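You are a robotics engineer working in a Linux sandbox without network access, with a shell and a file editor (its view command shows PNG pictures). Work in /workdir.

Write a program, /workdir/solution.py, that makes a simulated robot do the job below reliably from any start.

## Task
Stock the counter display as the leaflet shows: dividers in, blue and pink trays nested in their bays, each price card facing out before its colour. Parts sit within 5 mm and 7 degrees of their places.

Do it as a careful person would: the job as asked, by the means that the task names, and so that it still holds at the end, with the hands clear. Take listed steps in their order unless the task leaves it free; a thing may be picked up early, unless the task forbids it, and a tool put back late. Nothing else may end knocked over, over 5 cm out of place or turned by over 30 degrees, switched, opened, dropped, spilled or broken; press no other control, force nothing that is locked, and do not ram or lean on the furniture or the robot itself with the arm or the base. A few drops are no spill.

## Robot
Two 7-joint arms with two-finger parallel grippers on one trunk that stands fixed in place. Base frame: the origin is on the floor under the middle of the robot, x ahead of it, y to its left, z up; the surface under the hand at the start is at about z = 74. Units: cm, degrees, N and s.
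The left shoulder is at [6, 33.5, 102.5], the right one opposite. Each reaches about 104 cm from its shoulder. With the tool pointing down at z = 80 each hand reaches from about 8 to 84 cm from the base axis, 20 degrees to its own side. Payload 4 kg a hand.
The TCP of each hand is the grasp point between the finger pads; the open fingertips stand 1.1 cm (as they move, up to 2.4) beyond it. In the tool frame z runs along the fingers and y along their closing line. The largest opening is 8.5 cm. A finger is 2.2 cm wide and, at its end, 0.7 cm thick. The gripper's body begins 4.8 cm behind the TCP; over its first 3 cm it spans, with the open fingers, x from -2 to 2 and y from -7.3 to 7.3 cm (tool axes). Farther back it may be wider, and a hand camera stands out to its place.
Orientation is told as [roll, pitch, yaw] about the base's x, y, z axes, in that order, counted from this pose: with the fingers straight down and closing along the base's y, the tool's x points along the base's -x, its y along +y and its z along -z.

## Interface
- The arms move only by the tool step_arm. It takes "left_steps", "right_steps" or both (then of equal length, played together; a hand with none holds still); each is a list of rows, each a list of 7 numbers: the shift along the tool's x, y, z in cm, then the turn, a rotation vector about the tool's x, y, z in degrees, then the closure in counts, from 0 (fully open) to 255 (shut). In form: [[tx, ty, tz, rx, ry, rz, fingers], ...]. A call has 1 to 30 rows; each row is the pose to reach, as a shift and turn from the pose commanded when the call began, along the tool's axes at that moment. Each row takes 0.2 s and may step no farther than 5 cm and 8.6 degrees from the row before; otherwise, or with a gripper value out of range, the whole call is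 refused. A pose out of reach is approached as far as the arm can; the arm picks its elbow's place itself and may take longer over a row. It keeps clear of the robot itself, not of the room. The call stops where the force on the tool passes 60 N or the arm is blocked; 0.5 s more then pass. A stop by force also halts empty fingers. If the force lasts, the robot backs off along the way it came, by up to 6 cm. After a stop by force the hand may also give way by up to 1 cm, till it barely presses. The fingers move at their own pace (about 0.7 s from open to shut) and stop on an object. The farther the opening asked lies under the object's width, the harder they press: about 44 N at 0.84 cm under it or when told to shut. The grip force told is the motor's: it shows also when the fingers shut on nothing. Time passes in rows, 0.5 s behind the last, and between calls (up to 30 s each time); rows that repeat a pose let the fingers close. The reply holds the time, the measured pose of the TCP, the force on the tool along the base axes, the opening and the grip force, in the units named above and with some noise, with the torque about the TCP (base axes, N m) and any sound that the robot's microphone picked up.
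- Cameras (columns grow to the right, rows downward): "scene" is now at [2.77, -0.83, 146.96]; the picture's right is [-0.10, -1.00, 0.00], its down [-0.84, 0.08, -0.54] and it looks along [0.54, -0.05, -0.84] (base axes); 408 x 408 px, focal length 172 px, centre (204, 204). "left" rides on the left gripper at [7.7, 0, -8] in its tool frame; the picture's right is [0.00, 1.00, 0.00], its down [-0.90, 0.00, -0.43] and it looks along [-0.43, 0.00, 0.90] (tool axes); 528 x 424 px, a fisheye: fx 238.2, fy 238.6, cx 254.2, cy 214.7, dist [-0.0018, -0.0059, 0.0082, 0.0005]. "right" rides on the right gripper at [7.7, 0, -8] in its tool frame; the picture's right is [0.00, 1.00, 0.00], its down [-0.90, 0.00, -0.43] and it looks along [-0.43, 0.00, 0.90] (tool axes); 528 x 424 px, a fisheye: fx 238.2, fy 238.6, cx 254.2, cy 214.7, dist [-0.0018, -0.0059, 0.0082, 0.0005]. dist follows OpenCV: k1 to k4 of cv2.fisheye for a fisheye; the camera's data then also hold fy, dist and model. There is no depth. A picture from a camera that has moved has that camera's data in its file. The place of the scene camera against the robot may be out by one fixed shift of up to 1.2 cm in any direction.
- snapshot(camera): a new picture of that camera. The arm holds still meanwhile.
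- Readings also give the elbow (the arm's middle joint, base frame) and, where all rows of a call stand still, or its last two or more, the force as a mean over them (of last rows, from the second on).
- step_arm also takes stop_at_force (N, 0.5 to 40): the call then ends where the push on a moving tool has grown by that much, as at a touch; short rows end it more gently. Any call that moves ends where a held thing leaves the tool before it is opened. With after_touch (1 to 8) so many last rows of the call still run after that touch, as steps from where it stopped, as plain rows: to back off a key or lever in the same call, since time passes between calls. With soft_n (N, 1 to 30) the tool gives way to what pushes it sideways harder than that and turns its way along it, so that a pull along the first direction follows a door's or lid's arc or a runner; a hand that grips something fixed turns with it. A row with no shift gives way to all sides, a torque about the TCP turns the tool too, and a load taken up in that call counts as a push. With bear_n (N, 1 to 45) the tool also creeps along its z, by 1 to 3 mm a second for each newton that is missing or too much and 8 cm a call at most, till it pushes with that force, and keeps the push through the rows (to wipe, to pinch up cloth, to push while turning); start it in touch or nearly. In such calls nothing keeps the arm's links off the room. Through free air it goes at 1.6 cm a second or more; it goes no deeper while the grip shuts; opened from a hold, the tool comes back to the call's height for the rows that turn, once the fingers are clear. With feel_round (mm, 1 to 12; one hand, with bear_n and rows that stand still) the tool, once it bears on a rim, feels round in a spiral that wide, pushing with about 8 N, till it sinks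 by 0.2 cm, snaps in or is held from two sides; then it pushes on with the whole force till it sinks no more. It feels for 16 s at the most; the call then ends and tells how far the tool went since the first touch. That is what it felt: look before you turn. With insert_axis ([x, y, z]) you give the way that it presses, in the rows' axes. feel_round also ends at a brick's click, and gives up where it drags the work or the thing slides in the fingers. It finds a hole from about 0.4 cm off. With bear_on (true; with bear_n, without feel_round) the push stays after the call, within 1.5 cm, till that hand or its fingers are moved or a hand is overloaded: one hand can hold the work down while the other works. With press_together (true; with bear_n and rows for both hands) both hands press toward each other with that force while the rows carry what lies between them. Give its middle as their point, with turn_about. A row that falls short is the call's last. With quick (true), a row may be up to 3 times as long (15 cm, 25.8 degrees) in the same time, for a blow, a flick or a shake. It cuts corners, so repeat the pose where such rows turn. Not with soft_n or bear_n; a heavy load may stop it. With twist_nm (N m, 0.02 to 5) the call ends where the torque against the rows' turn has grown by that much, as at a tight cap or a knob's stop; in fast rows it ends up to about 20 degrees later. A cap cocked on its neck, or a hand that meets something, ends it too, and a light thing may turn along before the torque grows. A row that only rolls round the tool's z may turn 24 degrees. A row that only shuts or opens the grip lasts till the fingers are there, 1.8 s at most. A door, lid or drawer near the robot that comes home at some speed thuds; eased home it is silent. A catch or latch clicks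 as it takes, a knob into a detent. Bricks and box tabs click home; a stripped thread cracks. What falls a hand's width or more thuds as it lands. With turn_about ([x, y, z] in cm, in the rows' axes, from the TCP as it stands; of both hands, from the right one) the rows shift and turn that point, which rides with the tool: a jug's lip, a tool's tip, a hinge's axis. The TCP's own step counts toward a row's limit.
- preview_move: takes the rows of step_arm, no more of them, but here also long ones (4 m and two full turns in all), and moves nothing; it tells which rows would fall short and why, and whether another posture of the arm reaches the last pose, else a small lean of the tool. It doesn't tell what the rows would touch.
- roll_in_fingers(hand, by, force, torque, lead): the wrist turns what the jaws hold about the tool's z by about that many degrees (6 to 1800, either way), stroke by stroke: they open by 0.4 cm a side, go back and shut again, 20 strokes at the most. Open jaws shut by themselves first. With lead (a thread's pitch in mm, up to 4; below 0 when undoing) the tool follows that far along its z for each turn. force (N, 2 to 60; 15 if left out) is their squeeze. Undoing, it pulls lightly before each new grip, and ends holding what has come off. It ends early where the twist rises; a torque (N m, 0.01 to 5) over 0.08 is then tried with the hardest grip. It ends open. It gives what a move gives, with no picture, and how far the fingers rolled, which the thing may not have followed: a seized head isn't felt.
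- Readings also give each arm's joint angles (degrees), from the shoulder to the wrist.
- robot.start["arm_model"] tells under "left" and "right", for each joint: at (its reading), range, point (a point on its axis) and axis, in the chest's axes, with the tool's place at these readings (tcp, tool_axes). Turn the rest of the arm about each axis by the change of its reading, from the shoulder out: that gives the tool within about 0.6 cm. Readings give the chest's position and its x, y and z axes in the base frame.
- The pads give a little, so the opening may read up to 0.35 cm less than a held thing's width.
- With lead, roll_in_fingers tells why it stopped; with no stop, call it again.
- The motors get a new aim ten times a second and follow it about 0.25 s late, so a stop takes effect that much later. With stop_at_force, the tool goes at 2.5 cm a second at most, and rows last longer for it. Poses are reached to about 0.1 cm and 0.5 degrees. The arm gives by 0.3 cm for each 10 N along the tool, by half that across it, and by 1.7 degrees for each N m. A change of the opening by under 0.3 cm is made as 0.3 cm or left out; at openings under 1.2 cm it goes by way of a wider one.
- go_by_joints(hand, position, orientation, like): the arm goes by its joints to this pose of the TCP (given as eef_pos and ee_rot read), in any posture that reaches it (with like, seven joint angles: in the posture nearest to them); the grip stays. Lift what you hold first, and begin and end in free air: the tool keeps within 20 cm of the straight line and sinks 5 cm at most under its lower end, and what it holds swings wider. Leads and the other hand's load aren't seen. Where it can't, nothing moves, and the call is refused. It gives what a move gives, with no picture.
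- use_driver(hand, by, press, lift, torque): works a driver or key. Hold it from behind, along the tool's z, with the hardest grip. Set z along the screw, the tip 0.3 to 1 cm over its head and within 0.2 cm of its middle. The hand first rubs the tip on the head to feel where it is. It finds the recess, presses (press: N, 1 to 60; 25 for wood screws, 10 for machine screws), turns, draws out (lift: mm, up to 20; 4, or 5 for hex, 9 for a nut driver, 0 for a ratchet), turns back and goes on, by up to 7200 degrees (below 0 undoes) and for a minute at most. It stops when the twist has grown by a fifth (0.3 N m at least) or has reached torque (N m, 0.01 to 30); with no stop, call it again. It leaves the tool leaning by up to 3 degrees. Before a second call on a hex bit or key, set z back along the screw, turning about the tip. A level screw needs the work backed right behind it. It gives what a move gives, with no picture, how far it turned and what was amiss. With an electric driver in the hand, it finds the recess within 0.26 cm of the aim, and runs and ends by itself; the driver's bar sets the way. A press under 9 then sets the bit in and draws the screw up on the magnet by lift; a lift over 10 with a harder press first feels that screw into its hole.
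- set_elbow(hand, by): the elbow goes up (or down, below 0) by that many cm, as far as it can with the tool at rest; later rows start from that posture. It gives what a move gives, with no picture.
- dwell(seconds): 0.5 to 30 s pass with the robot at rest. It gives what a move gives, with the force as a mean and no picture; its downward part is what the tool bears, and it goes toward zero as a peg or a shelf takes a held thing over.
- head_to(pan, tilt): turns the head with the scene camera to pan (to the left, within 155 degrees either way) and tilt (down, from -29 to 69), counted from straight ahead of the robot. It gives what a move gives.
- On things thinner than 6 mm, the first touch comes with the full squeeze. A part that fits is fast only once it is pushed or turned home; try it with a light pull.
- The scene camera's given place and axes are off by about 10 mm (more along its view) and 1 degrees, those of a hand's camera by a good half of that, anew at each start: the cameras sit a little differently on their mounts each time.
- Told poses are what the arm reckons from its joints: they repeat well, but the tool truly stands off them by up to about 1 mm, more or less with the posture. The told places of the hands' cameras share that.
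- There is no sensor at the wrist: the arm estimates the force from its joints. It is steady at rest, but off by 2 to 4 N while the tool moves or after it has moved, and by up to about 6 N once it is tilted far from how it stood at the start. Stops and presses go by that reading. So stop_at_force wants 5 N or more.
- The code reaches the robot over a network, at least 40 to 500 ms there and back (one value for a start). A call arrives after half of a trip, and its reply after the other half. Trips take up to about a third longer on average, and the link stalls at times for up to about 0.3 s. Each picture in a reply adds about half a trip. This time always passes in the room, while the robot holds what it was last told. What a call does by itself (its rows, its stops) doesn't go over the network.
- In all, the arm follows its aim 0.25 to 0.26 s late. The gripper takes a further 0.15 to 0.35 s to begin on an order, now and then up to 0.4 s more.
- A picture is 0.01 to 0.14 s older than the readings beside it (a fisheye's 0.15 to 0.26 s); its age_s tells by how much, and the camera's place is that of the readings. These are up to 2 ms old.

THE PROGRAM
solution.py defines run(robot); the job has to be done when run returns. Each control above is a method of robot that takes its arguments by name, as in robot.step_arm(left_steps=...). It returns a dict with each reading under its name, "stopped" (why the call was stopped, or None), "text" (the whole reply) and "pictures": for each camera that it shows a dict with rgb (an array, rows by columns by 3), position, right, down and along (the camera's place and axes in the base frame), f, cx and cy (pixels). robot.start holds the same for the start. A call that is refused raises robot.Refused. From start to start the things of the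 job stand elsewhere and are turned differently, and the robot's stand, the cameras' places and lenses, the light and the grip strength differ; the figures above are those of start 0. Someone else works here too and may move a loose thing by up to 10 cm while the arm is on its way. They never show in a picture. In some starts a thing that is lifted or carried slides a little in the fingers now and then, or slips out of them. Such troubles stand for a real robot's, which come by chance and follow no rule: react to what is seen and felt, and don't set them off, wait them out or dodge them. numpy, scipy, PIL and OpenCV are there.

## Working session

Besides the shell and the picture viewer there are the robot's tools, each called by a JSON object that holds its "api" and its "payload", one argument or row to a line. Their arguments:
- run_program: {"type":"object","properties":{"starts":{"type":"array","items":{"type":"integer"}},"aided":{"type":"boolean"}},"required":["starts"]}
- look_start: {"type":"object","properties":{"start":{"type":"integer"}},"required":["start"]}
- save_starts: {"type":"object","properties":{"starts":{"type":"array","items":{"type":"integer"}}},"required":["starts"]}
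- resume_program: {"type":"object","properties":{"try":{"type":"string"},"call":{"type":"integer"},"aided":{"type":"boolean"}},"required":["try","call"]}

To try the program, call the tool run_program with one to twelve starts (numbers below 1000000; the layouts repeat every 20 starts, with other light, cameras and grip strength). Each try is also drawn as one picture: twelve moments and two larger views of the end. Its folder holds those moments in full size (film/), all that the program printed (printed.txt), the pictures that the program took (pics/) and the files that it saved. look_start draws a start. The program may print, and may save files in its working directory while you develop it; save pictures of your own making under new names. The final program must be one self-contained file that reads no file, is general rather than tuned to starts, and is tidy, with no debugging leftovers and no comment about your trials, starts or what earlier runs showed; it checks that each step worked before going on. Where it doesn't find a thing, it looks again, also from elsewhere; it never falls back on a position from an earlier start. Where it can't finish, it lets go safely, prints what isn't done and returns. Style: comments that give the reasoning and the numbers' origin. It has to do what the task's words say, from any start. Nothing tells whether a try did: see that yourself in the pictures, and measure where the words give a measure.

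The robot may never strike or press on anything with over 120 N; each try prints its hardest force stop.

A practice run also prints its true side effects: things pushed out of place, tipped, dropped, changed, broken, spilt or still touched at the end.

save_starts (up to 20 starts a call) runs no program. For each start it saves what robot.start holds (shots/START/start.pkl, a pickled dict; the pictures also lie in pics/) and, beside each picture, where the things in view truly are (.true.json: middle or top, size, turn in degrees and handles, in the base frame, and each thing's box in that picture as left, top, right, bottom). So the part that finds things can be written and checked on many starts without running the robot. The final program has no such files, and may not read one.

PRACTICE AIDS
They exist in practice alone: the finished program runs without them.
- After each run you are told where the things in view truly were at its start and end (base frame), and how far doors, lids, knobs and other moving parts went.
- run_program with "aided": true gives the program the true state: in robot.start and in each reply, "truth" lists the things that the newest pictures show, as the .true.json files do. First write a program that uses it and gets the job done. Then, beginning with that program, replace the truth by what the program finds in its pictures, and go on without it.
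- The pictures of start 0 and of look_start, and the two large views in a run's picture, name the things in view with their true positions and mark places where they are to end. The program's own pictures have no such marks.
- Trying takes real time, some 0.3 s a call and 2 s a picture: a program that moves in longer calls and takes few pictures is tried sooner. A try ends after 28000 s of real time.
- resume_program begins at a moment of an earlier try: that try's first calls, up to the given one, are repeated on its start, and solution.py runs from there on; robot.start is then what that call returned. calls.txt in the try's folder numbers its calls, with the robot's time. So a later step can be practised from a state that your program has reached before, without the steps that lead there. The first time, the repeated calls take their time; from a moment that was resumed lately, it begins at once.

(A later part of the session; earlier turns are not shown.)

```bash
cd /workdir && ls && wc -l src/*.py && cat build.sh && cat lg.sh && ls tries 2>/dev/null | tail -20
```

```text
__pycache__
a.txt
b.txt
build.sh
dev.py
ed.py
ev.sh
fit1.pkl
fit2.pkl
lg.sh
m.sh
mkexp.py
mock.py
mont.py
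off.py
old
pics
replay.py
runs
shots
solution.py
src
start0
t10.py
t11.py
t12.py
t13.py
t14.py
t15.py
t16.py
t17.py
t18.py
t19.py
t20.py
t21.py
t22.py
t23.py
t24.py
t25.py
t26.py
t27.py
t28.py
t29.py
t30.py
t31.py
t32.py
t33.py
t34.py
t35.py
t36.py
t37.py
t38.py
t39.py
t40.py
t41.py
t42.py
t43.py
t44.py
t45.py
t46.py
t47.py
t48.py
t49.py
t5.py
t50.py
t51.py
t52.py
t53.py
t54.py
t55.py
t56.py
t57.py
t6.py
t7.py
t8.py
t9.py
tail_dev.py
tail_survey.py
truth.py
v
   69 src/a_geometry.py
  309 src/b_vision.py
   86 src/c_models.py
  117 src/d_search.py
  226 src/e_arm.py
  121 src/f_room.py
   98 src/g_parts.py
  290 src/h_survey.py
  217 src/i_plan.py
  281 src/j_job.py
   19 src/z_run.py
 1833 total
#!/bin/bash
# usage: build.sh [dev]  -> solution.py (dev appends the logging tail)
cd /workdir; cat src/[a-z]_*.py ${1:+tail_dev.py} > solution.py; python3 -m py_compile solution.py
#!/bin/bash
# usage: lg.sh RUN [extra filter] -> condensed logs
for d in runs/$1_*; do echo "== $d"; grep -v -E "preview|not workable|as much as|shift True|refit|faces_out|calibrate|overview${2:+|$2}" $d/log.txt | cut -c1-${W:-200}; done
```

```bash
cd /workdir && cat src/j_job.py
```

```text
# ---------------------------------------------------------------- the job

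SEATED = (0.4, 0.4, 0.3, 3, 3, 3)       # how far a part that was just let go may lie off its seat
KNOWN = (0.05, 0.02, 0.05, 0.05, 0.3, 0.05)     # how far a card that was just measured may lie off in the fingers
FEEL = (0, 0, 0.12, -0.12, 0.25, -0.25)     # sideways steps to find a slot; the slots leave 0.8 to 2.4 mm to either side
STEPS, TROUBLES = 24, 7     # the most for one place; sliding a card across the table takes about six steps


class Job(Planner):

    def __init__(self, robot):
        super().__init__(robot)
        self.arm = self.part = self.home = None     # the hand at work, its part, and where that was taken from

    def seat(self, place, near):
        """A part's pose in its place, the way round that is nearest to the pose `near`."""
        seats = [self.display.T @ place.seat @ flat(0, 0, 0, turn) for turn in place.kind.turns]
        return max(seats, key=lambda T: T[:3, 0] @ near[:3, 0])

    def grasp(self):
        """The tool's pose in the frame of the held part."""
        return inv(self.part.T) @ self.arm.tool

    def measure(self, views, play, frame, stack=()):
        """Fits the part and the display to the same pictures, so that the arms' own errors drop out.

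        Trays in `stack` slide with the part. A poor fit starts anew from guesses twice as wide as `play`;
        one of those has to be clearly better to count.
        """
        part, fixed = self.part, [self.display, *(each for each in self.parts() if each.place and each is not self.part)]
        things = [part, *fixed, *views]
        start, results = [thing.T for thing in things], []

        def restore(poses):
            for thing, T in zip(things, poses):
                thing.T = T

        for guess in [np.zeros(6), *(2 * np.array(play) * SPREAD)]:
            restore(start)
            unknowns = [Free(play, [part], frame), Free((0.3, 0.3, 0.05, 0.02, 0.02, 0.5), fixed, self.display.T),
                        Free((0.6, 0.6, 0.001, 0.001, 0.001, 3), [part, *stack] * bool(stack), part.T),
                        *(Free([0.1] * 6, [view]) for view in views[1:])]
            part.T = frame @ pose(guess[:3], guess[3:]) @ inv(frame) @ part.T
            fit(views, [part, self.display], self.bodies, unknowns, (14, 7, 4, 3))
            share = agreement(views[-1:], part, self.bodies) * (agreement(views, self.display, self.bodies) > 0.35)
            results.append((share - 0.1 * bool(results), [thing.T for thing in things]))
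            if results[-1][0] > 0.6:
                break
        share, poses = max(results, key=lambda result: result[0])
        restore(poses if share > 0.45 else start)
        if share <= 0.45:
            raise Trouble("the %s is not seen where it should be" % part.name)

    def watch(self, helper, poses):
        """Posts the free hand to see the held part from the side, clear of the holding hand's poses.

        The holding hand's own camera sees a divider or a card only edge-on, and little of a tray.
        """
        course = [T for a, b in zip(poses, poses[1:]) for T in line(a, b, 5, 15)]
        target = apply(self.part.T, (0, 0, 1))
        helper.asked = 8.5
        for distance, turn, lean in itertools.product((27, 32, 38, 44), (87, 70, 105), (33, 20)):
            T = helper.drawn_in(aimed(target, distance, heading(self.display.T) - turn * helper.side, lean), 2.7)
            if helper.strain([T]) < np.inf and self.arm_gaps(self.arm, [poses[0], *course], T).min() > 2.5:
                try:
                    return self.travel(helper, T)
                except NoWay:
                    continue
        raise NoWay("no post for the %s hand to watch from" % helper.name)

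    def pick(self, move):
        """Looks at the part from close by, takes it and lifts it. One that lies has just been seen from better angles."""
        arm, part = move.arm, move.part
        before, *onward = self.taking(move.grasp, part.T)
        self.travel(arm, before, then=onward)
        if not part.lies() and self.refit(part, [self.look(arm)], part.kind.play, (14, 7, 4, 3)) < 0.5:
            raise Trouble("the %s is not where it was" % part.name)
        at = move.grasp.on(part.T)
        arm.move(at @ pose((0, 0, -4)))
        arm.move(at, 0.6, hold=1, stop_at_force=7)
        if norm((arm.tool - at)[:3, 3]) > 0.4:
            raise Trouble("the fingers met something over the " + part.name)
        arm.grip(0)
        if not arm.holds():
            raise Trouble("the fingers missed the " + part.name)
        self.home = part.T = arm.tool @ inv(move.grasp.tool)
        for T in self.lifts(part.T, move.grasp.tool):
            self.shift_part(T @ inv(move.grasp.tool), 2.0)

    def shift_part(self, goal, step=1.0, **options):
        """Moves the held part straight to a pose. False if the arm was stopped."""
        arm, part, grasp = self.arm, self.part, self.grasp()
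        done = arm.move(goal @ grasp, step, hold=2, **options)
        part.T = arm.tool @ inv(grasp)
        if not arm.holds():
            raise Trouble("the %s slipped out of the fingers" % part.name)
        return done

    def line_up(self, move, arms):
        """Measures how the part lies in the fingers and holds it just over its seat, till the pictures show it there."""
        part, play = self.part, self.part.kind.slide
        first, *others = self.stops(move)
        self.shift_part(first, 2.0)
        views = [self.look(arm) for arm in arms]
        self.measure(views, play, self.arm.tool)
        if part.kind in self.cards and self.home[2, 2] < 0.7 and self.head_lead(part, views[1:]) < -0.02:
            part.T, self.home, part.ledge = part.T @ part.kind.flip, self.home @ part.kind.flip, None
            raise Trouble("the %s is held upside down" % part.name)
        for stop in others:
            self.shift_part(stop, 2.0)
            arms, play = arms[:1], KNOWN
        for _ in range(4):
            self.shift_part(self.before(self.seat(move.place, move.seat), 0.25, part.kind.mouth + 0.8))
            self.measure([self.look(arm) for arm in arms], play, self.arm.tool)
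            move.seat = self.seat(move.place, move.seat)
            shift, turn = part.miss(self.before(move.seat, 0.25, part.kind.mouth + 0.8))
            if shift < 0.4 and turn < 3:
                return
        raise Trouble("the %s does not stay still in the fingers" % part.name)

    def lower(self, seat, short, aside):
        """Lowers the held part, with a guard on the force, till it is `short` over its seat; else it lifts it again."""
        aim = shifted(seat, aside * unit(self.arm.tool[:3, 1] * [1, 1, 0]))
        self.shift_part(raised(aim, self.part.kind.mouth + 0.4))
        self.shift_part(raised(aim, short or -0.15), 0.25, stop_at_force=6)
        if self.part.T[2, 3] - seat[2, 3] < short + 0.4:
            return True
        self.shift_part(raised(aim, self.part.kind.mouth + 1.5))
        return False

    def insert(self, move):
        """Brings the held part over its place, lines it up by sight and lowers it."""
        arm, helper, part = move.arm, self.other(move.arm), move.part
        stop, *onward = self.placing(move, self.grasp())
        self.travel(arm, stop, part, onward)
        self.watch(helper, [stop, *onward])
        for aside in FEEL:
            self.line_up(move, [arm, helper])
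            seat = shifted(move.seat, move.place.lead * unit((arm.tool - part.T)[:3, 3] * [1, 1, 0]))
            short = self.release_height(move, seat @ self.grasp(), part.kind.spare)
            if short is None:
                break
            if self.lower(seat, short, aside):
                return
        raise Trouble("the %s does not go into its place" % part.name)

    def let_go(self):
        self.arm.grip(self.part.kind.opening)
        self.arm.move(self.arm.sent @ BACK, 2.0, hold=2)

    def push(self, stroke):
        """Makes a stroke, bearing on the part with 8 N, and lifts the hand to where its camera sees the part."""
        arm, (above, touch, end, _) = stroke.arm, stroke.course
        self.arm, self.part, arm.asked = arm, stroke.part, TIPS_APART
        self.travel(arm, above, then=stroke.course[1:])
        arm.move(touch, 0.6, stop_at_force=7)
        arm.play([arm.sent], hold=7, bear_n=8)
        arm.move(raised(end, arm.sent[2, 3] - end[2, 3]), max(0.1, norm((end - touch)[:3, 3]) / 20), bear_n=8)
        arm.play([arm.sent], hold=10, bear_n=8)
        arm.move(raised(arm.sent, 11), 2.0, hold=2)
        stroke.part.T = stroke.goal

    def slide_tray(self, seat):
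        """Slides the tray to the seat by its floor; the trays that it is nested in go along."""
        arm, tray = self.nearer(seat[:3, 3]), self.part
        touch = min((tray.T @ tool_pose((0, 0, 0.4), yaw) @ TIPS for yaw in (-90, 90)), key=lambda T: arm.strain([T]))
        self.push(Stroke(tray, arm, touch, flat(*seat[:3, 3], heading(seat)) @ inv(flat(*tray.T[:3, 3], heading(tray.T))), seat))

    def settle(self, place, arms):
        """Checks by sight how the part sits; a tray that is over 2.5 mm or 2.5 degrees off is slid right."""
        part = self.part
        stack = [each for each in self.parts(part.kind) if each.place and each is not part and isinstance(part.kind, Tray)]
        for last in (False, False, False, True):
            for each in (part, *stack):
                each.T = self.seat(each.place or place, each.T)
            if part.kind in self.cards:
                views = self.close_ups(apply(part.T, (0, 0, 2.5)), 23, (-15, 25), 15)
            else:
                views = [self.look(arm) for arm in arms]
            self.measure(views, SEATED, part.T, stack)
            shift, turn = part.miss(self.seat(place, part.T))
            if last or not isinstance(part.kind, Tray) or (shift < 0.25 and turn < 2.5):
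                break
            self.slide_tray(self.seat(place, part.T))
            arms = [self.arm]
        if shift > 0.45 or turn > 6 or (part.kind in self.cards and not self.faces_out(part, views)):
            raise Trouble("the %s does not sit right" % part.name)
        part.place = place

    def set_down(self, T):
        """Carries the held part to a pose on the table or in the block, and lets go where it touches."""
        lifts = self.lifts(T, self.grasp())
        self.travel(self.arm, lifts[-1], self.part)
        self.shift_part(lifts[0] @ inv(self.grasp()), 2.0)
        if not any(self.lower(T, 0, aside) for aside in FEEL):
            self.shift_part(T, 0.25, stop_at_force=6)
        self.let_go()

    def carry_out(self, move):
        arm, part, place = move.arm, move.part, move.place
        self.arm, self.part = arm, part
        part.tried.append((arm, move.grasp))
        self.pick(move)
        if place in self.places:
            self.insert(move)
            self.let_go()
            self.settle(place, [arm, self.other(arm)])
        else:
            self.set_down(move.seat)
            self.review(part.middle())

    def free_hand(self):
        """Sets a held part down where it was taken from, and draws the fingers clear."""
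        arm, part = self.arm, self.part
        if arm and arm.holds():
            self.shift_part(raised(part.T, max(0.0, self.table + CARRY - part.T[2, 3])))
            if self.gaps(apply(part.T, [part.shape.outline]), 0, [part])[0] < 2:
                self.shift_part(self.before(part.T, 2.5, 2))
            self.rest(self.other(arm))
            self.set_down(self.home)
        elif arm and arm.tool[2, 3] < self.table + 10:
            self.let_go()

    def recover(self, place):
        """Empties the hand and looks again. A part that has dropped into its place may stay there."""
        self.free_hand()
        self.rest_both()
        suspects = [self.part] if self.part else self.lost or self.loose(place.kind)
        if not suspects:
            return self.find_all([])
        self.arm, part = None, suspects[0]
        seat = self.seat(place, part.T)
        if not part.lies():     # it is first sought straight below
            below = raised(part.T, self.table + part.kind.stands - part.T[2, 3])
            part.T = seat if part.kind is place.kind and norm((part.T - seat)[:2, 3]) < 3 else below
        self.review(part.middle())
        for self.part in self.loose(place.kind):
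            shift, turn = self.part.miss(self.seat(place, self.part.T))
            if shift < (1.5 if isinstance(place.kind, Tray) else 0.45) and turn < 8:
                return self.settle(place, [self.nearer(seat[:3, 3])])

    def advance(self, place):
        """Does one thing toward filling the place."""
        self.arm = self.part = None
        step = self.choose(place)
        if isinstance(step, Move):
            self.carry_out(step)
        else:
            self.push(step)
            self.review(step.part.middle())

    def filled(self, place):
        return any(part.place is place for part in self.parts())

    def stock(self, place):
        """Works on one place till it is filled."""
        action, troubles = self.advance, 0
        for _ in range(STEPS):
            try:
                action(place)
                action = self.advance
            except Trouble as trouble:
                print("%s; looking again" % trouble)
                action, troubles = self.recover, troubles + 1
            if self.filled(place):
                return
            if troubles == TROUBLES:
                break
        raise Trouble("no %s could be put in" % place.kind.name)

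    def withdraw(self, arm):
        """Takes a hand away at the end. What it still holds is put back, or else lowered till it touches and let go."""
        try:
            if arm is self.arm:
                self.free_hand()
        except Trouble:
            arm.move(raised(arm.sent, self.table + 3 - arm.sent[2, 3]), 0.5, stop_at_force=6)
            self.let_go()
        self.rest(arm)
```

```bash
cd /workdir && cat src/i_plan.py src/g_parts.py src/z_run.py
```

```text
# ---------------------------------------------------------------- choosing what to take, and how

CARRY = 7.0                 # a carried part passes this far over the table: 2 cm over any loose thing
BACK = pose((0, 0, -7))     # from a grasp to where the fingers are clear and the camera sees the part
TIPS, TIPS_APART = pose((0, 0, -2.35)), 2.5         # from the fingertips to the TCP, at the opening used for pushing
OVERHANG = 1.8              # of a card at the table's edge: the fingers take 1.4 cm of it, and it would fall at 2.3


class Move:
    """A part to be brought to a place by an arm; `seat` is the part's pose there."""

    def __init__(self, part, place, arm, grasp, seat):
        self.part, self.place, self.arm, self.grasp, self.seat, self.cost = part, place, arm, grasp, seat, 0.0


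class Stroke:
    """Two fingertips press on a part at the tool pose `touch` and make a level `motion`, which should leave it at `goal`."""

    def __init__(self, part, arm, touch, motion, goal):
        self.part, self.arm, self.goal = part, arm, goal
        self.course = [raised(touch, 8), touch, motion @ touch, raised(motion @ touch, 11)]


class Planner(Survey):

    def lifts(self, T, grasp):
        """The tool's poses as it lifts a part from pose T: along the part's own height, as out of a slot, if that is upright."""
        tool, rise = T @ grasp, max(CARRY - (T[2, 3] - self.table), 3.0)
        if tool[2, 2] < -0.3:
            return [T @ pose((0, 0, rise)) @ grasp if T[2, 2] > 0.9 else raised(tool, rise)]
        # A level hand, at the table's corner, rises by over half its width and swings the wrist out round the shoulder.
        swung = flat(*tool[:3, 3] + (14, 0, 11), -65 - bearing(tool[:3, 2])) @ shifted(tool, -tool[:3, 3])
        return [raised(tool, 11), swung]

    def before(self, seat, ahead, height):
        """A pose over a seat and toward the robot: a divider's seat is only 1.5 mm from the header."""
        return shifted(seat, self.display.T[:3, :3] @ (-ahead, 0, height))

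    def stops(self, move):
        """Where the part stops on its way; at the first stop it is measured in the fingers.

        A card is shown to the other hand over the bare table, since at its place it would be white before the light
        wall; it leans back by 20 degrees, since an upright face in the shade is as dark as the table.
        """
        over = self.before(move.seat, 2.5, max(move.part.kind.mouth + 2, CARRY - move.place.seat[2, 3]))
        shown = self.display.T @ flat(-19, 0, CARRY, 90 * move.arm.side) @ pose(turn=(0, 20, 0))
        return [shown, over] if move.part.kind in self.cards else [over]

    def taking(self, grasp, T):
        """The tool's poses before a part at pose T, on it, and with the part lifted."""
        return [grasp.on(T) @ BACK, grasp.on(T), *self.lifts(T @ grasp.give, grasp.tool)]

    def placing(self, move, grasp):
        """The tool's poses at the stops, at the seat, and drawn back from there."""
        return [T @ grasp for T in (*self.stops(move), move.seat, move.seat @ grasp @ BACK @ inv(grasp))]

    def release_height(self, move, tool, spare=0.0):
        """How far over `tool` the fingers have to stay to keep 1 mm from the things round the seat as they open."""
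        heights = np.arange(0, move.place.drop + spare + 0.05, 0.1)
        poses = [raised(tool, height) for height in heights]
        gaps = [self.hand_gaps(move.arm, poses, opening, [move.part]) for opening in (0.3, 0.9, move.part.kind.opening)]
        clear = np.min(gaps, 0) > 0.1
        return heights[clear.argmax()] if clear.any() else None

    def effort(self, arm, poses):
        if self.arm_gaps(arm, poses, self.aside(self.other(arm))).min() < 1:
            return np.inf
        return arm.strain(poses) + norm(poses[1][:3, 3] - arm.shoulder) / 40

    def takings(self, part, T):
        """(arm, grasp, cost) for each way to take the part at pose T; room and reach to spare make it cheap."""
        for arm, grasp in itertools.product(self.arms, part.kind.grasps):
            before, at, *_ = poses = self.taking(grasp, T)
            cost = grasp.cost + self.effort(arm, poses)
            if cost < np.inf and apply(T @ grasp.give - T, part.shape.middle)[2] > -0.1:    # it cannot give downward
                gap = self.hand_gaps(arm, [at, *line(at, before, 2)], grasp.opening, [part]).min()
                if gap > 0.15:
                    yield arm, grasp, cost + 2 / (gap + 0.3)

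    def moves(self, part, place, takings):
        """The takings that also do at the place, cheapest first."""
        moves = []
        for (arm, grasp, cost), turn in itertools.product(takings, part.kind.turns):
            move = Move(part, place, arm, grasp, self.display.T @ place.seat @ flat(0, 0, 0, turn))
            goal = move.seat @ grasp.tool
            if place in self.places and goal[:3, 2] @ self.display.T[:3, 0] < -0.1:     # it would lean over the header
                continue
            move.cost = cost + self.effort(arm, self.placing(move, grasp.tool))
            drop = self.release_height(move, goal) if move.cost < np.inf else None
            if drop is not None:
                move.cost += drop + 2 * part.tried.count((arm, grasp))
                moves.append(move)
        return sorted(moves, key=lambda move: move.cost)

    def approach(self, arm, opening, course):
        """Gets the arms ready. Returns a clear way to the first pose from where the arm can follow the others, or None."""
        self.rest(self.other(arm))
        arm.raise_elbow()
        arm.asked = opening
        try:
            return self.way_to(arm, course[0], then=course[1:])
        except NoWay:
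            return None

    def workable(self, move, T):
        """Whether the arm can follow a clear way to the part at pose T, and on to the place."""
        arm, taking, (stop, *onward) = move.arm, self.taking(move.grasp, T), self.placing(move, move.grasp.tool)
        approach = self.approach(arm, move.grasp.opening, taking)
        carries = self.ways(arm, approach.joints, taking[-1], stop, move.part, move.grasp.tool, onward) if approach else ()
        return any(arm.reaches([*approach.sketch(), *taking[1:], *way.sketch(), *onward]) for way in itertools.islice(carries, 3))

    def free_spots(self, part):
        """Places on the table, 3.5 cm from everything else, where the part could be set down."""
        attitude = Divider.lying if isinstance(part.kind, Divider) and part.lies() else np.eye(4)
        spots = [flat(x, y, 0, yaw) @ attitude
                 for x in (-20, -12, -3, 6, 14) for y in range(-54, 55, 6) for yaw in range(0, 180, 45)]
        outlines = carried(self.display.T @ np.array(spots), part.shape.outline)
        inside = apply(inv(self.top.T), outlines)[..., 0].min(1) > 2
        clear = self.gaps(outlines, 0, [part, self.top]) > 3.5
        return [Place(part.kind, spot) for spot, good in zip(spots, inside & clear) if good]

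    def shunts(self, part, place):
        """Moves of a part to spots from where it can be brought to the place, or, without a place, just out of the way."""
        takings, moves = list(self.takings(part, part.T)), []
        spots = self.free_spots(part) if takings else []
        for spot in spots[::1 + len(spots) // 25]:
            onward = self.moves(part, place, self.takings(part, self.display.T @ spot.seat)) if place else []
            for move in self.moves(part, spot, takings)[:2] if onward or not place else []:
                move.cost += onward[0].cost if place else 0
                moves.append(move)
        return sorted(moves, key=lambda move: move.cost)

    def strokes(self, part, choices):
        """Strokes for which the hand has room and reach, cheapest first; a choice is (touch, motion, goal, cost)."""
        found = []
        for arm, (touch, motion, goal, cost) in itertools.product(self.arms, choices):
            stroke = Stroke(part, arm, touch, motion, goal)
            poses = [T for a, b in zip(stroke.course, stroke.course[1:]) for T in line(a, b, 4, 20)]
            cost += self.effort(arm, poses) + RANDOM.uniform(0, 0.5)        # so that one that fails is not just repeated
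            if cost < np.inf and self.hand_gaps(arm, poses, TIPS_APART, [part, self.top]).min() > 0.15:
                found.append((cost, stroke))
        return [stroke for _, stroke in sorted(found, key=lambda entry: entry[0])]

    def rakes(self, divider):
        """A divider on its side stands up like a rake when the raised edge of its foot is drawn outward and pressed down."""
        edge = apply(divider.T, (0, 0.9 * np.sign(divider.T[2, 1]), 0.1))
        if edge[2] > self.table + 2.3 or abs(divider.T[2, 1]) < 0.9:       # it rests on something
            return []
        out = flat(*edge, bearing(-divider.T[:3, 2]))
        goal, motion = out @ flat(0.6, 0, self.table - edge[2], 90), pose(1.5 * out[:3, 0])
        # The fingers stand 0.55 cm off centre and lean away, to leave room for the plate as it comes up.
        return self.strokes(divider, [(out @ pose((0.55, along, 0), (0, 10, 0)) @ tool_pose((0, 0, 0), yaw) @ TIPS, motion, goal,
                                       abs(along) / 4) for along in (0, -2, 2, -4, 4) for yaw in (0, 180)])

    def ledge(self, card, place):
        """A pose at the table's free corner where the card's top overhangs, and a level hand can take it by its faces."""
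        face = np.sign(card.T[2, 0])
        spots = [self.top.T @ flat(x, y, 0.08, yaw) @ pose((OVERHANG - 4.6, 0, 0), (0, 90, 0)) @ flat(0, 0, 0, 90 + 90 * face)
                 for away in range(5, 26, 4) for x, y, yaw in ((0, -away, 180), (away, 0, 90))]
        moves = [(move, T) for T in spots for move in self.moves(card, place, self.takings(card, T))[:8]]
        return next((T for move, T in sorted(moves, key=lambda entry: entry[0].cost) if self.workable(move, T)), None)

    def next_corner(self, card, goal):
        """Where a card that slides to a point heads first: on the shortest way, in legs of 35 cm, that stays 5 cm from things."""
        grid = apply(self.top.T, [(x, y, 0) for x in range(9, 50, 8) for y in range(-129, 0, 8)])
        nodes = np.vstack([card.middle(), goal, grid]) * [1, 1, 0] + [0, 0, self.table + 0.1]
        legs = nodes[:, None] - nodes
        points = nodes + np.linspace(0, 1, 12)[:, None, None, None] * legs
        crowding = (5 - self.gaps(points.reshape(-1, 1, 3), 0, [card, self.top])).clip(0).reshape(points.shape[:3]).mean(0)
        depth = (points[..., 0].mean(0) - self.top.T[0, 3]) / 30        # the hands reach the table's front best
        costs = (norm(legs, axis=-1) * (1 + 10 * crowding + depth ** 2) + 10) * (norm(legs, axis=-1) < 35)
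        return nodes[dijkstra(costs, indices=1, return_predecessors=True)[1][0]]

    def drags(self, card, place):
        """A lying card cannot be pinched off the table, so it is slid to the ledge: first to 4 cm before it, then out."""
        if card.ledge is None or card.miss(card.ledge)[0] < 0.2:        # if it is there already, this one has not served
            card.ledge = self.ledge(card, place)
        if card.ledge is None:
            return []
        here, there = (flat(*apply(T, card.shape.middle), bearing(T[:3, 2])) for T in (card.T, card.ledge))
        off, propped = inv(there) @ here, card.middle()[2] > self.table + 0.4
        turn, corner = -heading(off), there[:3, 3]
        if not (-6 < off[0, 3] < 1 and abs(off[1, 3]) < 2 and abs(turn) < 20):
            corner = self.next_corner(card, apply(there, (-4, 0, 0)))
            turn = np.clip(turn, -100, 100) * (self.gaps(here[None, None, :3, 3], 0, [card, self.top])[0] > 3.8)
        shift = (corner - here[:3, 3]) * [1, 1, 0]
        shift *= 4 / max(norm(shift), 4) if propped else 1.0      # it will drop from under the fingers
        motions = {share: shifted(here, share * shift) @ flat(0, 0, 0, share * turn) @ inv(here) for share in (1, 0.6, 0.3)}
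        return self.strokes(card, [(here @ tool_pose((-0.8, 0, 0.08), yaw, lean) @ TIPS, motion, motion @ card.T,
                                    abs(lean) / 5 + 10 * (1 - share))
                                   for share, motion in motions.items() for yaw in range(0, 360, 45) for lean in (0, -20, 20)])

    def options(self, place):
        """What can be done toward filling the place, the most direct first; a fallen part may lie in the way, so it leads."""
        loose = self.loose(place.kind)
        for parts in ([part for part in loose if self.fallen(part)], loose):
            direct = [move for part in parts for move in self.moves(part, place, self.takings(part, part.T))]
            yield from sorted(direct, key=lambda move: move.cost)[:30]
            for part in parts:
                if part.kind in self.cards:
                    yield from self.drags(part, place)[:20] if self.fallen(part) else ()
                elif isinstance(part.kind, Divider) and part.lies():
                    yield from self.rakes(part)
                    yield from self.shunts(part, None)[:10]
                else:
                    yield from self.shunts(part, place)[:10]
        for other in self.loose():      # a neighbour may leave the fingers no room
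            if other.kind not in self.cards and any(0 < norm(other.middle() - part.middle()) < 18 for part in loose):
                yield from self.shunts(other, None)[:10]

    def choose(self, place):
        for step in self.options(place):
            if self.workable(step, step.part.T) if isinstance(step, Move) else self.approach(step.arm, TIPS_APART, step.course):
                return step
        raise Trouble("no %s can be taken" % place.kind.name)


# ---------------------------------------------------------------- the three kinds of parts

class Grasp:
    """The tool's pose in a part's frame. `give` is how the part yields as the fingers shut; dear grasps come last."""

    def __init__(self, tool, opening, cost, give=np.eye(4)):
        self.tool, self.opening, self.cost, self.give = tool, opening, cost, give

    def on(self, T):
        return T @ self.give @ self.tool


class Kind:
    """What a kind of part looks like and how it is handled.

    patches     what the search by colour looks for
    stands      height of its origin over the table as it waits
    play        how far it may stand from where it was last seen (3 x cm, 3 x degrees, in its own axes)
    slide       how far it may lie off its grasp, in the tool's axes: flat pads let a plate move only in its own plane
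    opening     of the fingers, to let go
    mouth       how far over its seat it enters what guides it
    spare       how much higher than planned it may be let go, if it has slid deeper into the fingers
    flip        turns it over within about the same outline
    """
    slide, spare = (0.8, 0.02, 0.8, 0.05, 6, 0.05), 0.25


class Divider(Kind):
    name, opening, mouth, stands = "divider", 1.8, RAIL - DECK, 0.0
    turns, yaws, play = (0, 180), range(0, 180, 3), (0.8, 0.4, 0.04, 0.2, 0.1, 2)
    flip, lying = pose((0, 0, 5), (180, 0, 0)), pose((0, 0, 0.9), (90, 0, 0))

    def __init__(self):
        self.shape, self.patches = divider_shape(), [("grey", 4.7, 9, 0.3), ("grey", 0.2, 7.5, 0.9)]
        # By its faces, 3 cm deep.
        self.grasps = [Grasp(flat(0, 0, 0, side) @ tool_pose((shift, 0, 4.4), 0, lean), 1.8, abs(shift) / 3 + abs(lean) / 15)
                       for side in (0, 180) for shift in (0, -3, 3, -6, 6) for lean in (0, -15, 15, -30, 30)]
        # Fallen on its side, by the half of its foot that then stands up, 0.65 cm deep.
        self.grasps += [Grasp(flat(0, 0, 0, side) @ inv(self.lying) @ tool_pose((shift, -0.1, 3.55), yaw), 1.8, abs(shift))
                        for side in (0, 180) for shift in (0, -3, 3) for yaw in (0, 180)]


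class Tray(Kind):
    opening, mouth, stands, spare = 2.0, 5.0, 0.0, 0.7
    turns, yaws, play = (0, 180), range(0, 180, 4), (0.6, 0.6, 0.04, 0.2, 0.2, 3)
    slide = (0.8, 0.05, 0.8, 1.5, 6, 0.7)       # held by one wall, it sags by 2 degrees
    flip = pose((0, 0, 7.1), (180, 0, 0))

    def __init__(self, tint):
        self.name, self.shape, self.patches = tint + " tray", tray_shape(tint), [(tint, 3.6, 7.7, 5.2)]
        # By the middle of a wall, along its slope, 1.6 cm deep. The bays seldom leave room beside the long walls.
        walls = [flat(0, 0, 0, turn) @ pose((-half, 0, 3.55), (0, -28, 0))
                 for turn, half in ((0, 7.65), (180, 7.65), (90, 5.15), (270, 5.15))]
        self.grasps = [Grasp(wall @ tool_pose((0, 0, 0.8), side, lean), 2.0, abs(lean) / 12 + 2 * (number > 1))
                       for number, wall in enumerate(walls) for side in (-90, 90) for lean in (0, -10, 10, -20, 20, -32, 32)]


class Card(Kind):
    opening, mouth, stands = 1.3, RAIL - CHANNEL_FLOOR, 0.8
    turns, play, flip = (0,), (0.2, 0.5, 0.05, 0.3, 3, 2), pose((0, 0, 4.6), (180, 0, 0))

    def __init__(self, tint):
        self.name, self.shape, self.tint = tint + " card", card_shape(tint), tint
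        # By its faces, 1.4 cm deep. Its slot lets it tip by some 8 degrees, which helps at the end of the reach.
        self.grasps = [Grasp(tool_pose((0, 0, 5.6), side, lean), 1.5 + abs(tip) / 12, abs(lean) / 15 + abs(tip) / 2,
                             pose((0, 0, 0.6), (0, tip, 0)) @ pose((0, 0, -0.6)))
                       for side in (-90, 90) for lean in (0, -15, 15, -30, 30) for tip in (0, -4, 4, -7, 7, -10, 10, -13, 13)]


class Part(Body):
    def __init__(self, kind, T):
        super().__init__(kind.shape, T, kind.name)
        self.kind, self.place, self.tried, self.ledge = kind, None, [], None

    def lies(self):
        """Whether it is over 45 degrees from upright."""
        return self.T[2, 2] < 0.7


class Place:
    """Where a part is to go, in the display's frame.

    `drop` is how far it may slide home by itself, where the fingers have no room to take it all the way.
    """

    def __init__(self, kind, seat, drop=0.3, lead=0.0):
        self.kind, self.seat, self.drop, self.lead = kind, seat, drop, lead


def leaflet_steps():
    """The places in the leaflet's order: three dividers, blue and pink trays by turns (four and three), two cards."""
    divider, trays = Divider(), {tint: Tray(tint) for tint in BAYS}
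    return [*(Place(divider, flat(0, y, DECK)) for y in SLOTS),
            *(Place(trays[tint], flat(0, BAYS[tint], DECK + k // 2 * NEST), *((2.6, 0.55) if k > 1 else ()))
              for k, tint in zip(range(7), itertools.cycle(BAYS))),
            *(Place(Card(tint), flat(CHANNEL_X, y, CHANNEL_FLOOR), 1.4) for tint, y in BAYS.items())]


def run(robot):
    job = Job(robot)
    try:
        views = job.find_display()
        job.find_fixtures(views)
        job.find_all(views)
        for place in job.places:
            job.stock(place)
    except Trouble as trouble:
        print("Stopping: %s" % trouble)
    for arm in job.arms:
        try:
            job.withdraw(arm)
        except Trouble as trouble:
            print(trouble)
    left = [place.kind.name for place in job.places if not job.filled(place)]
    print("Not done: " + ", ".join(left) if left else "The display is stocked.")
```

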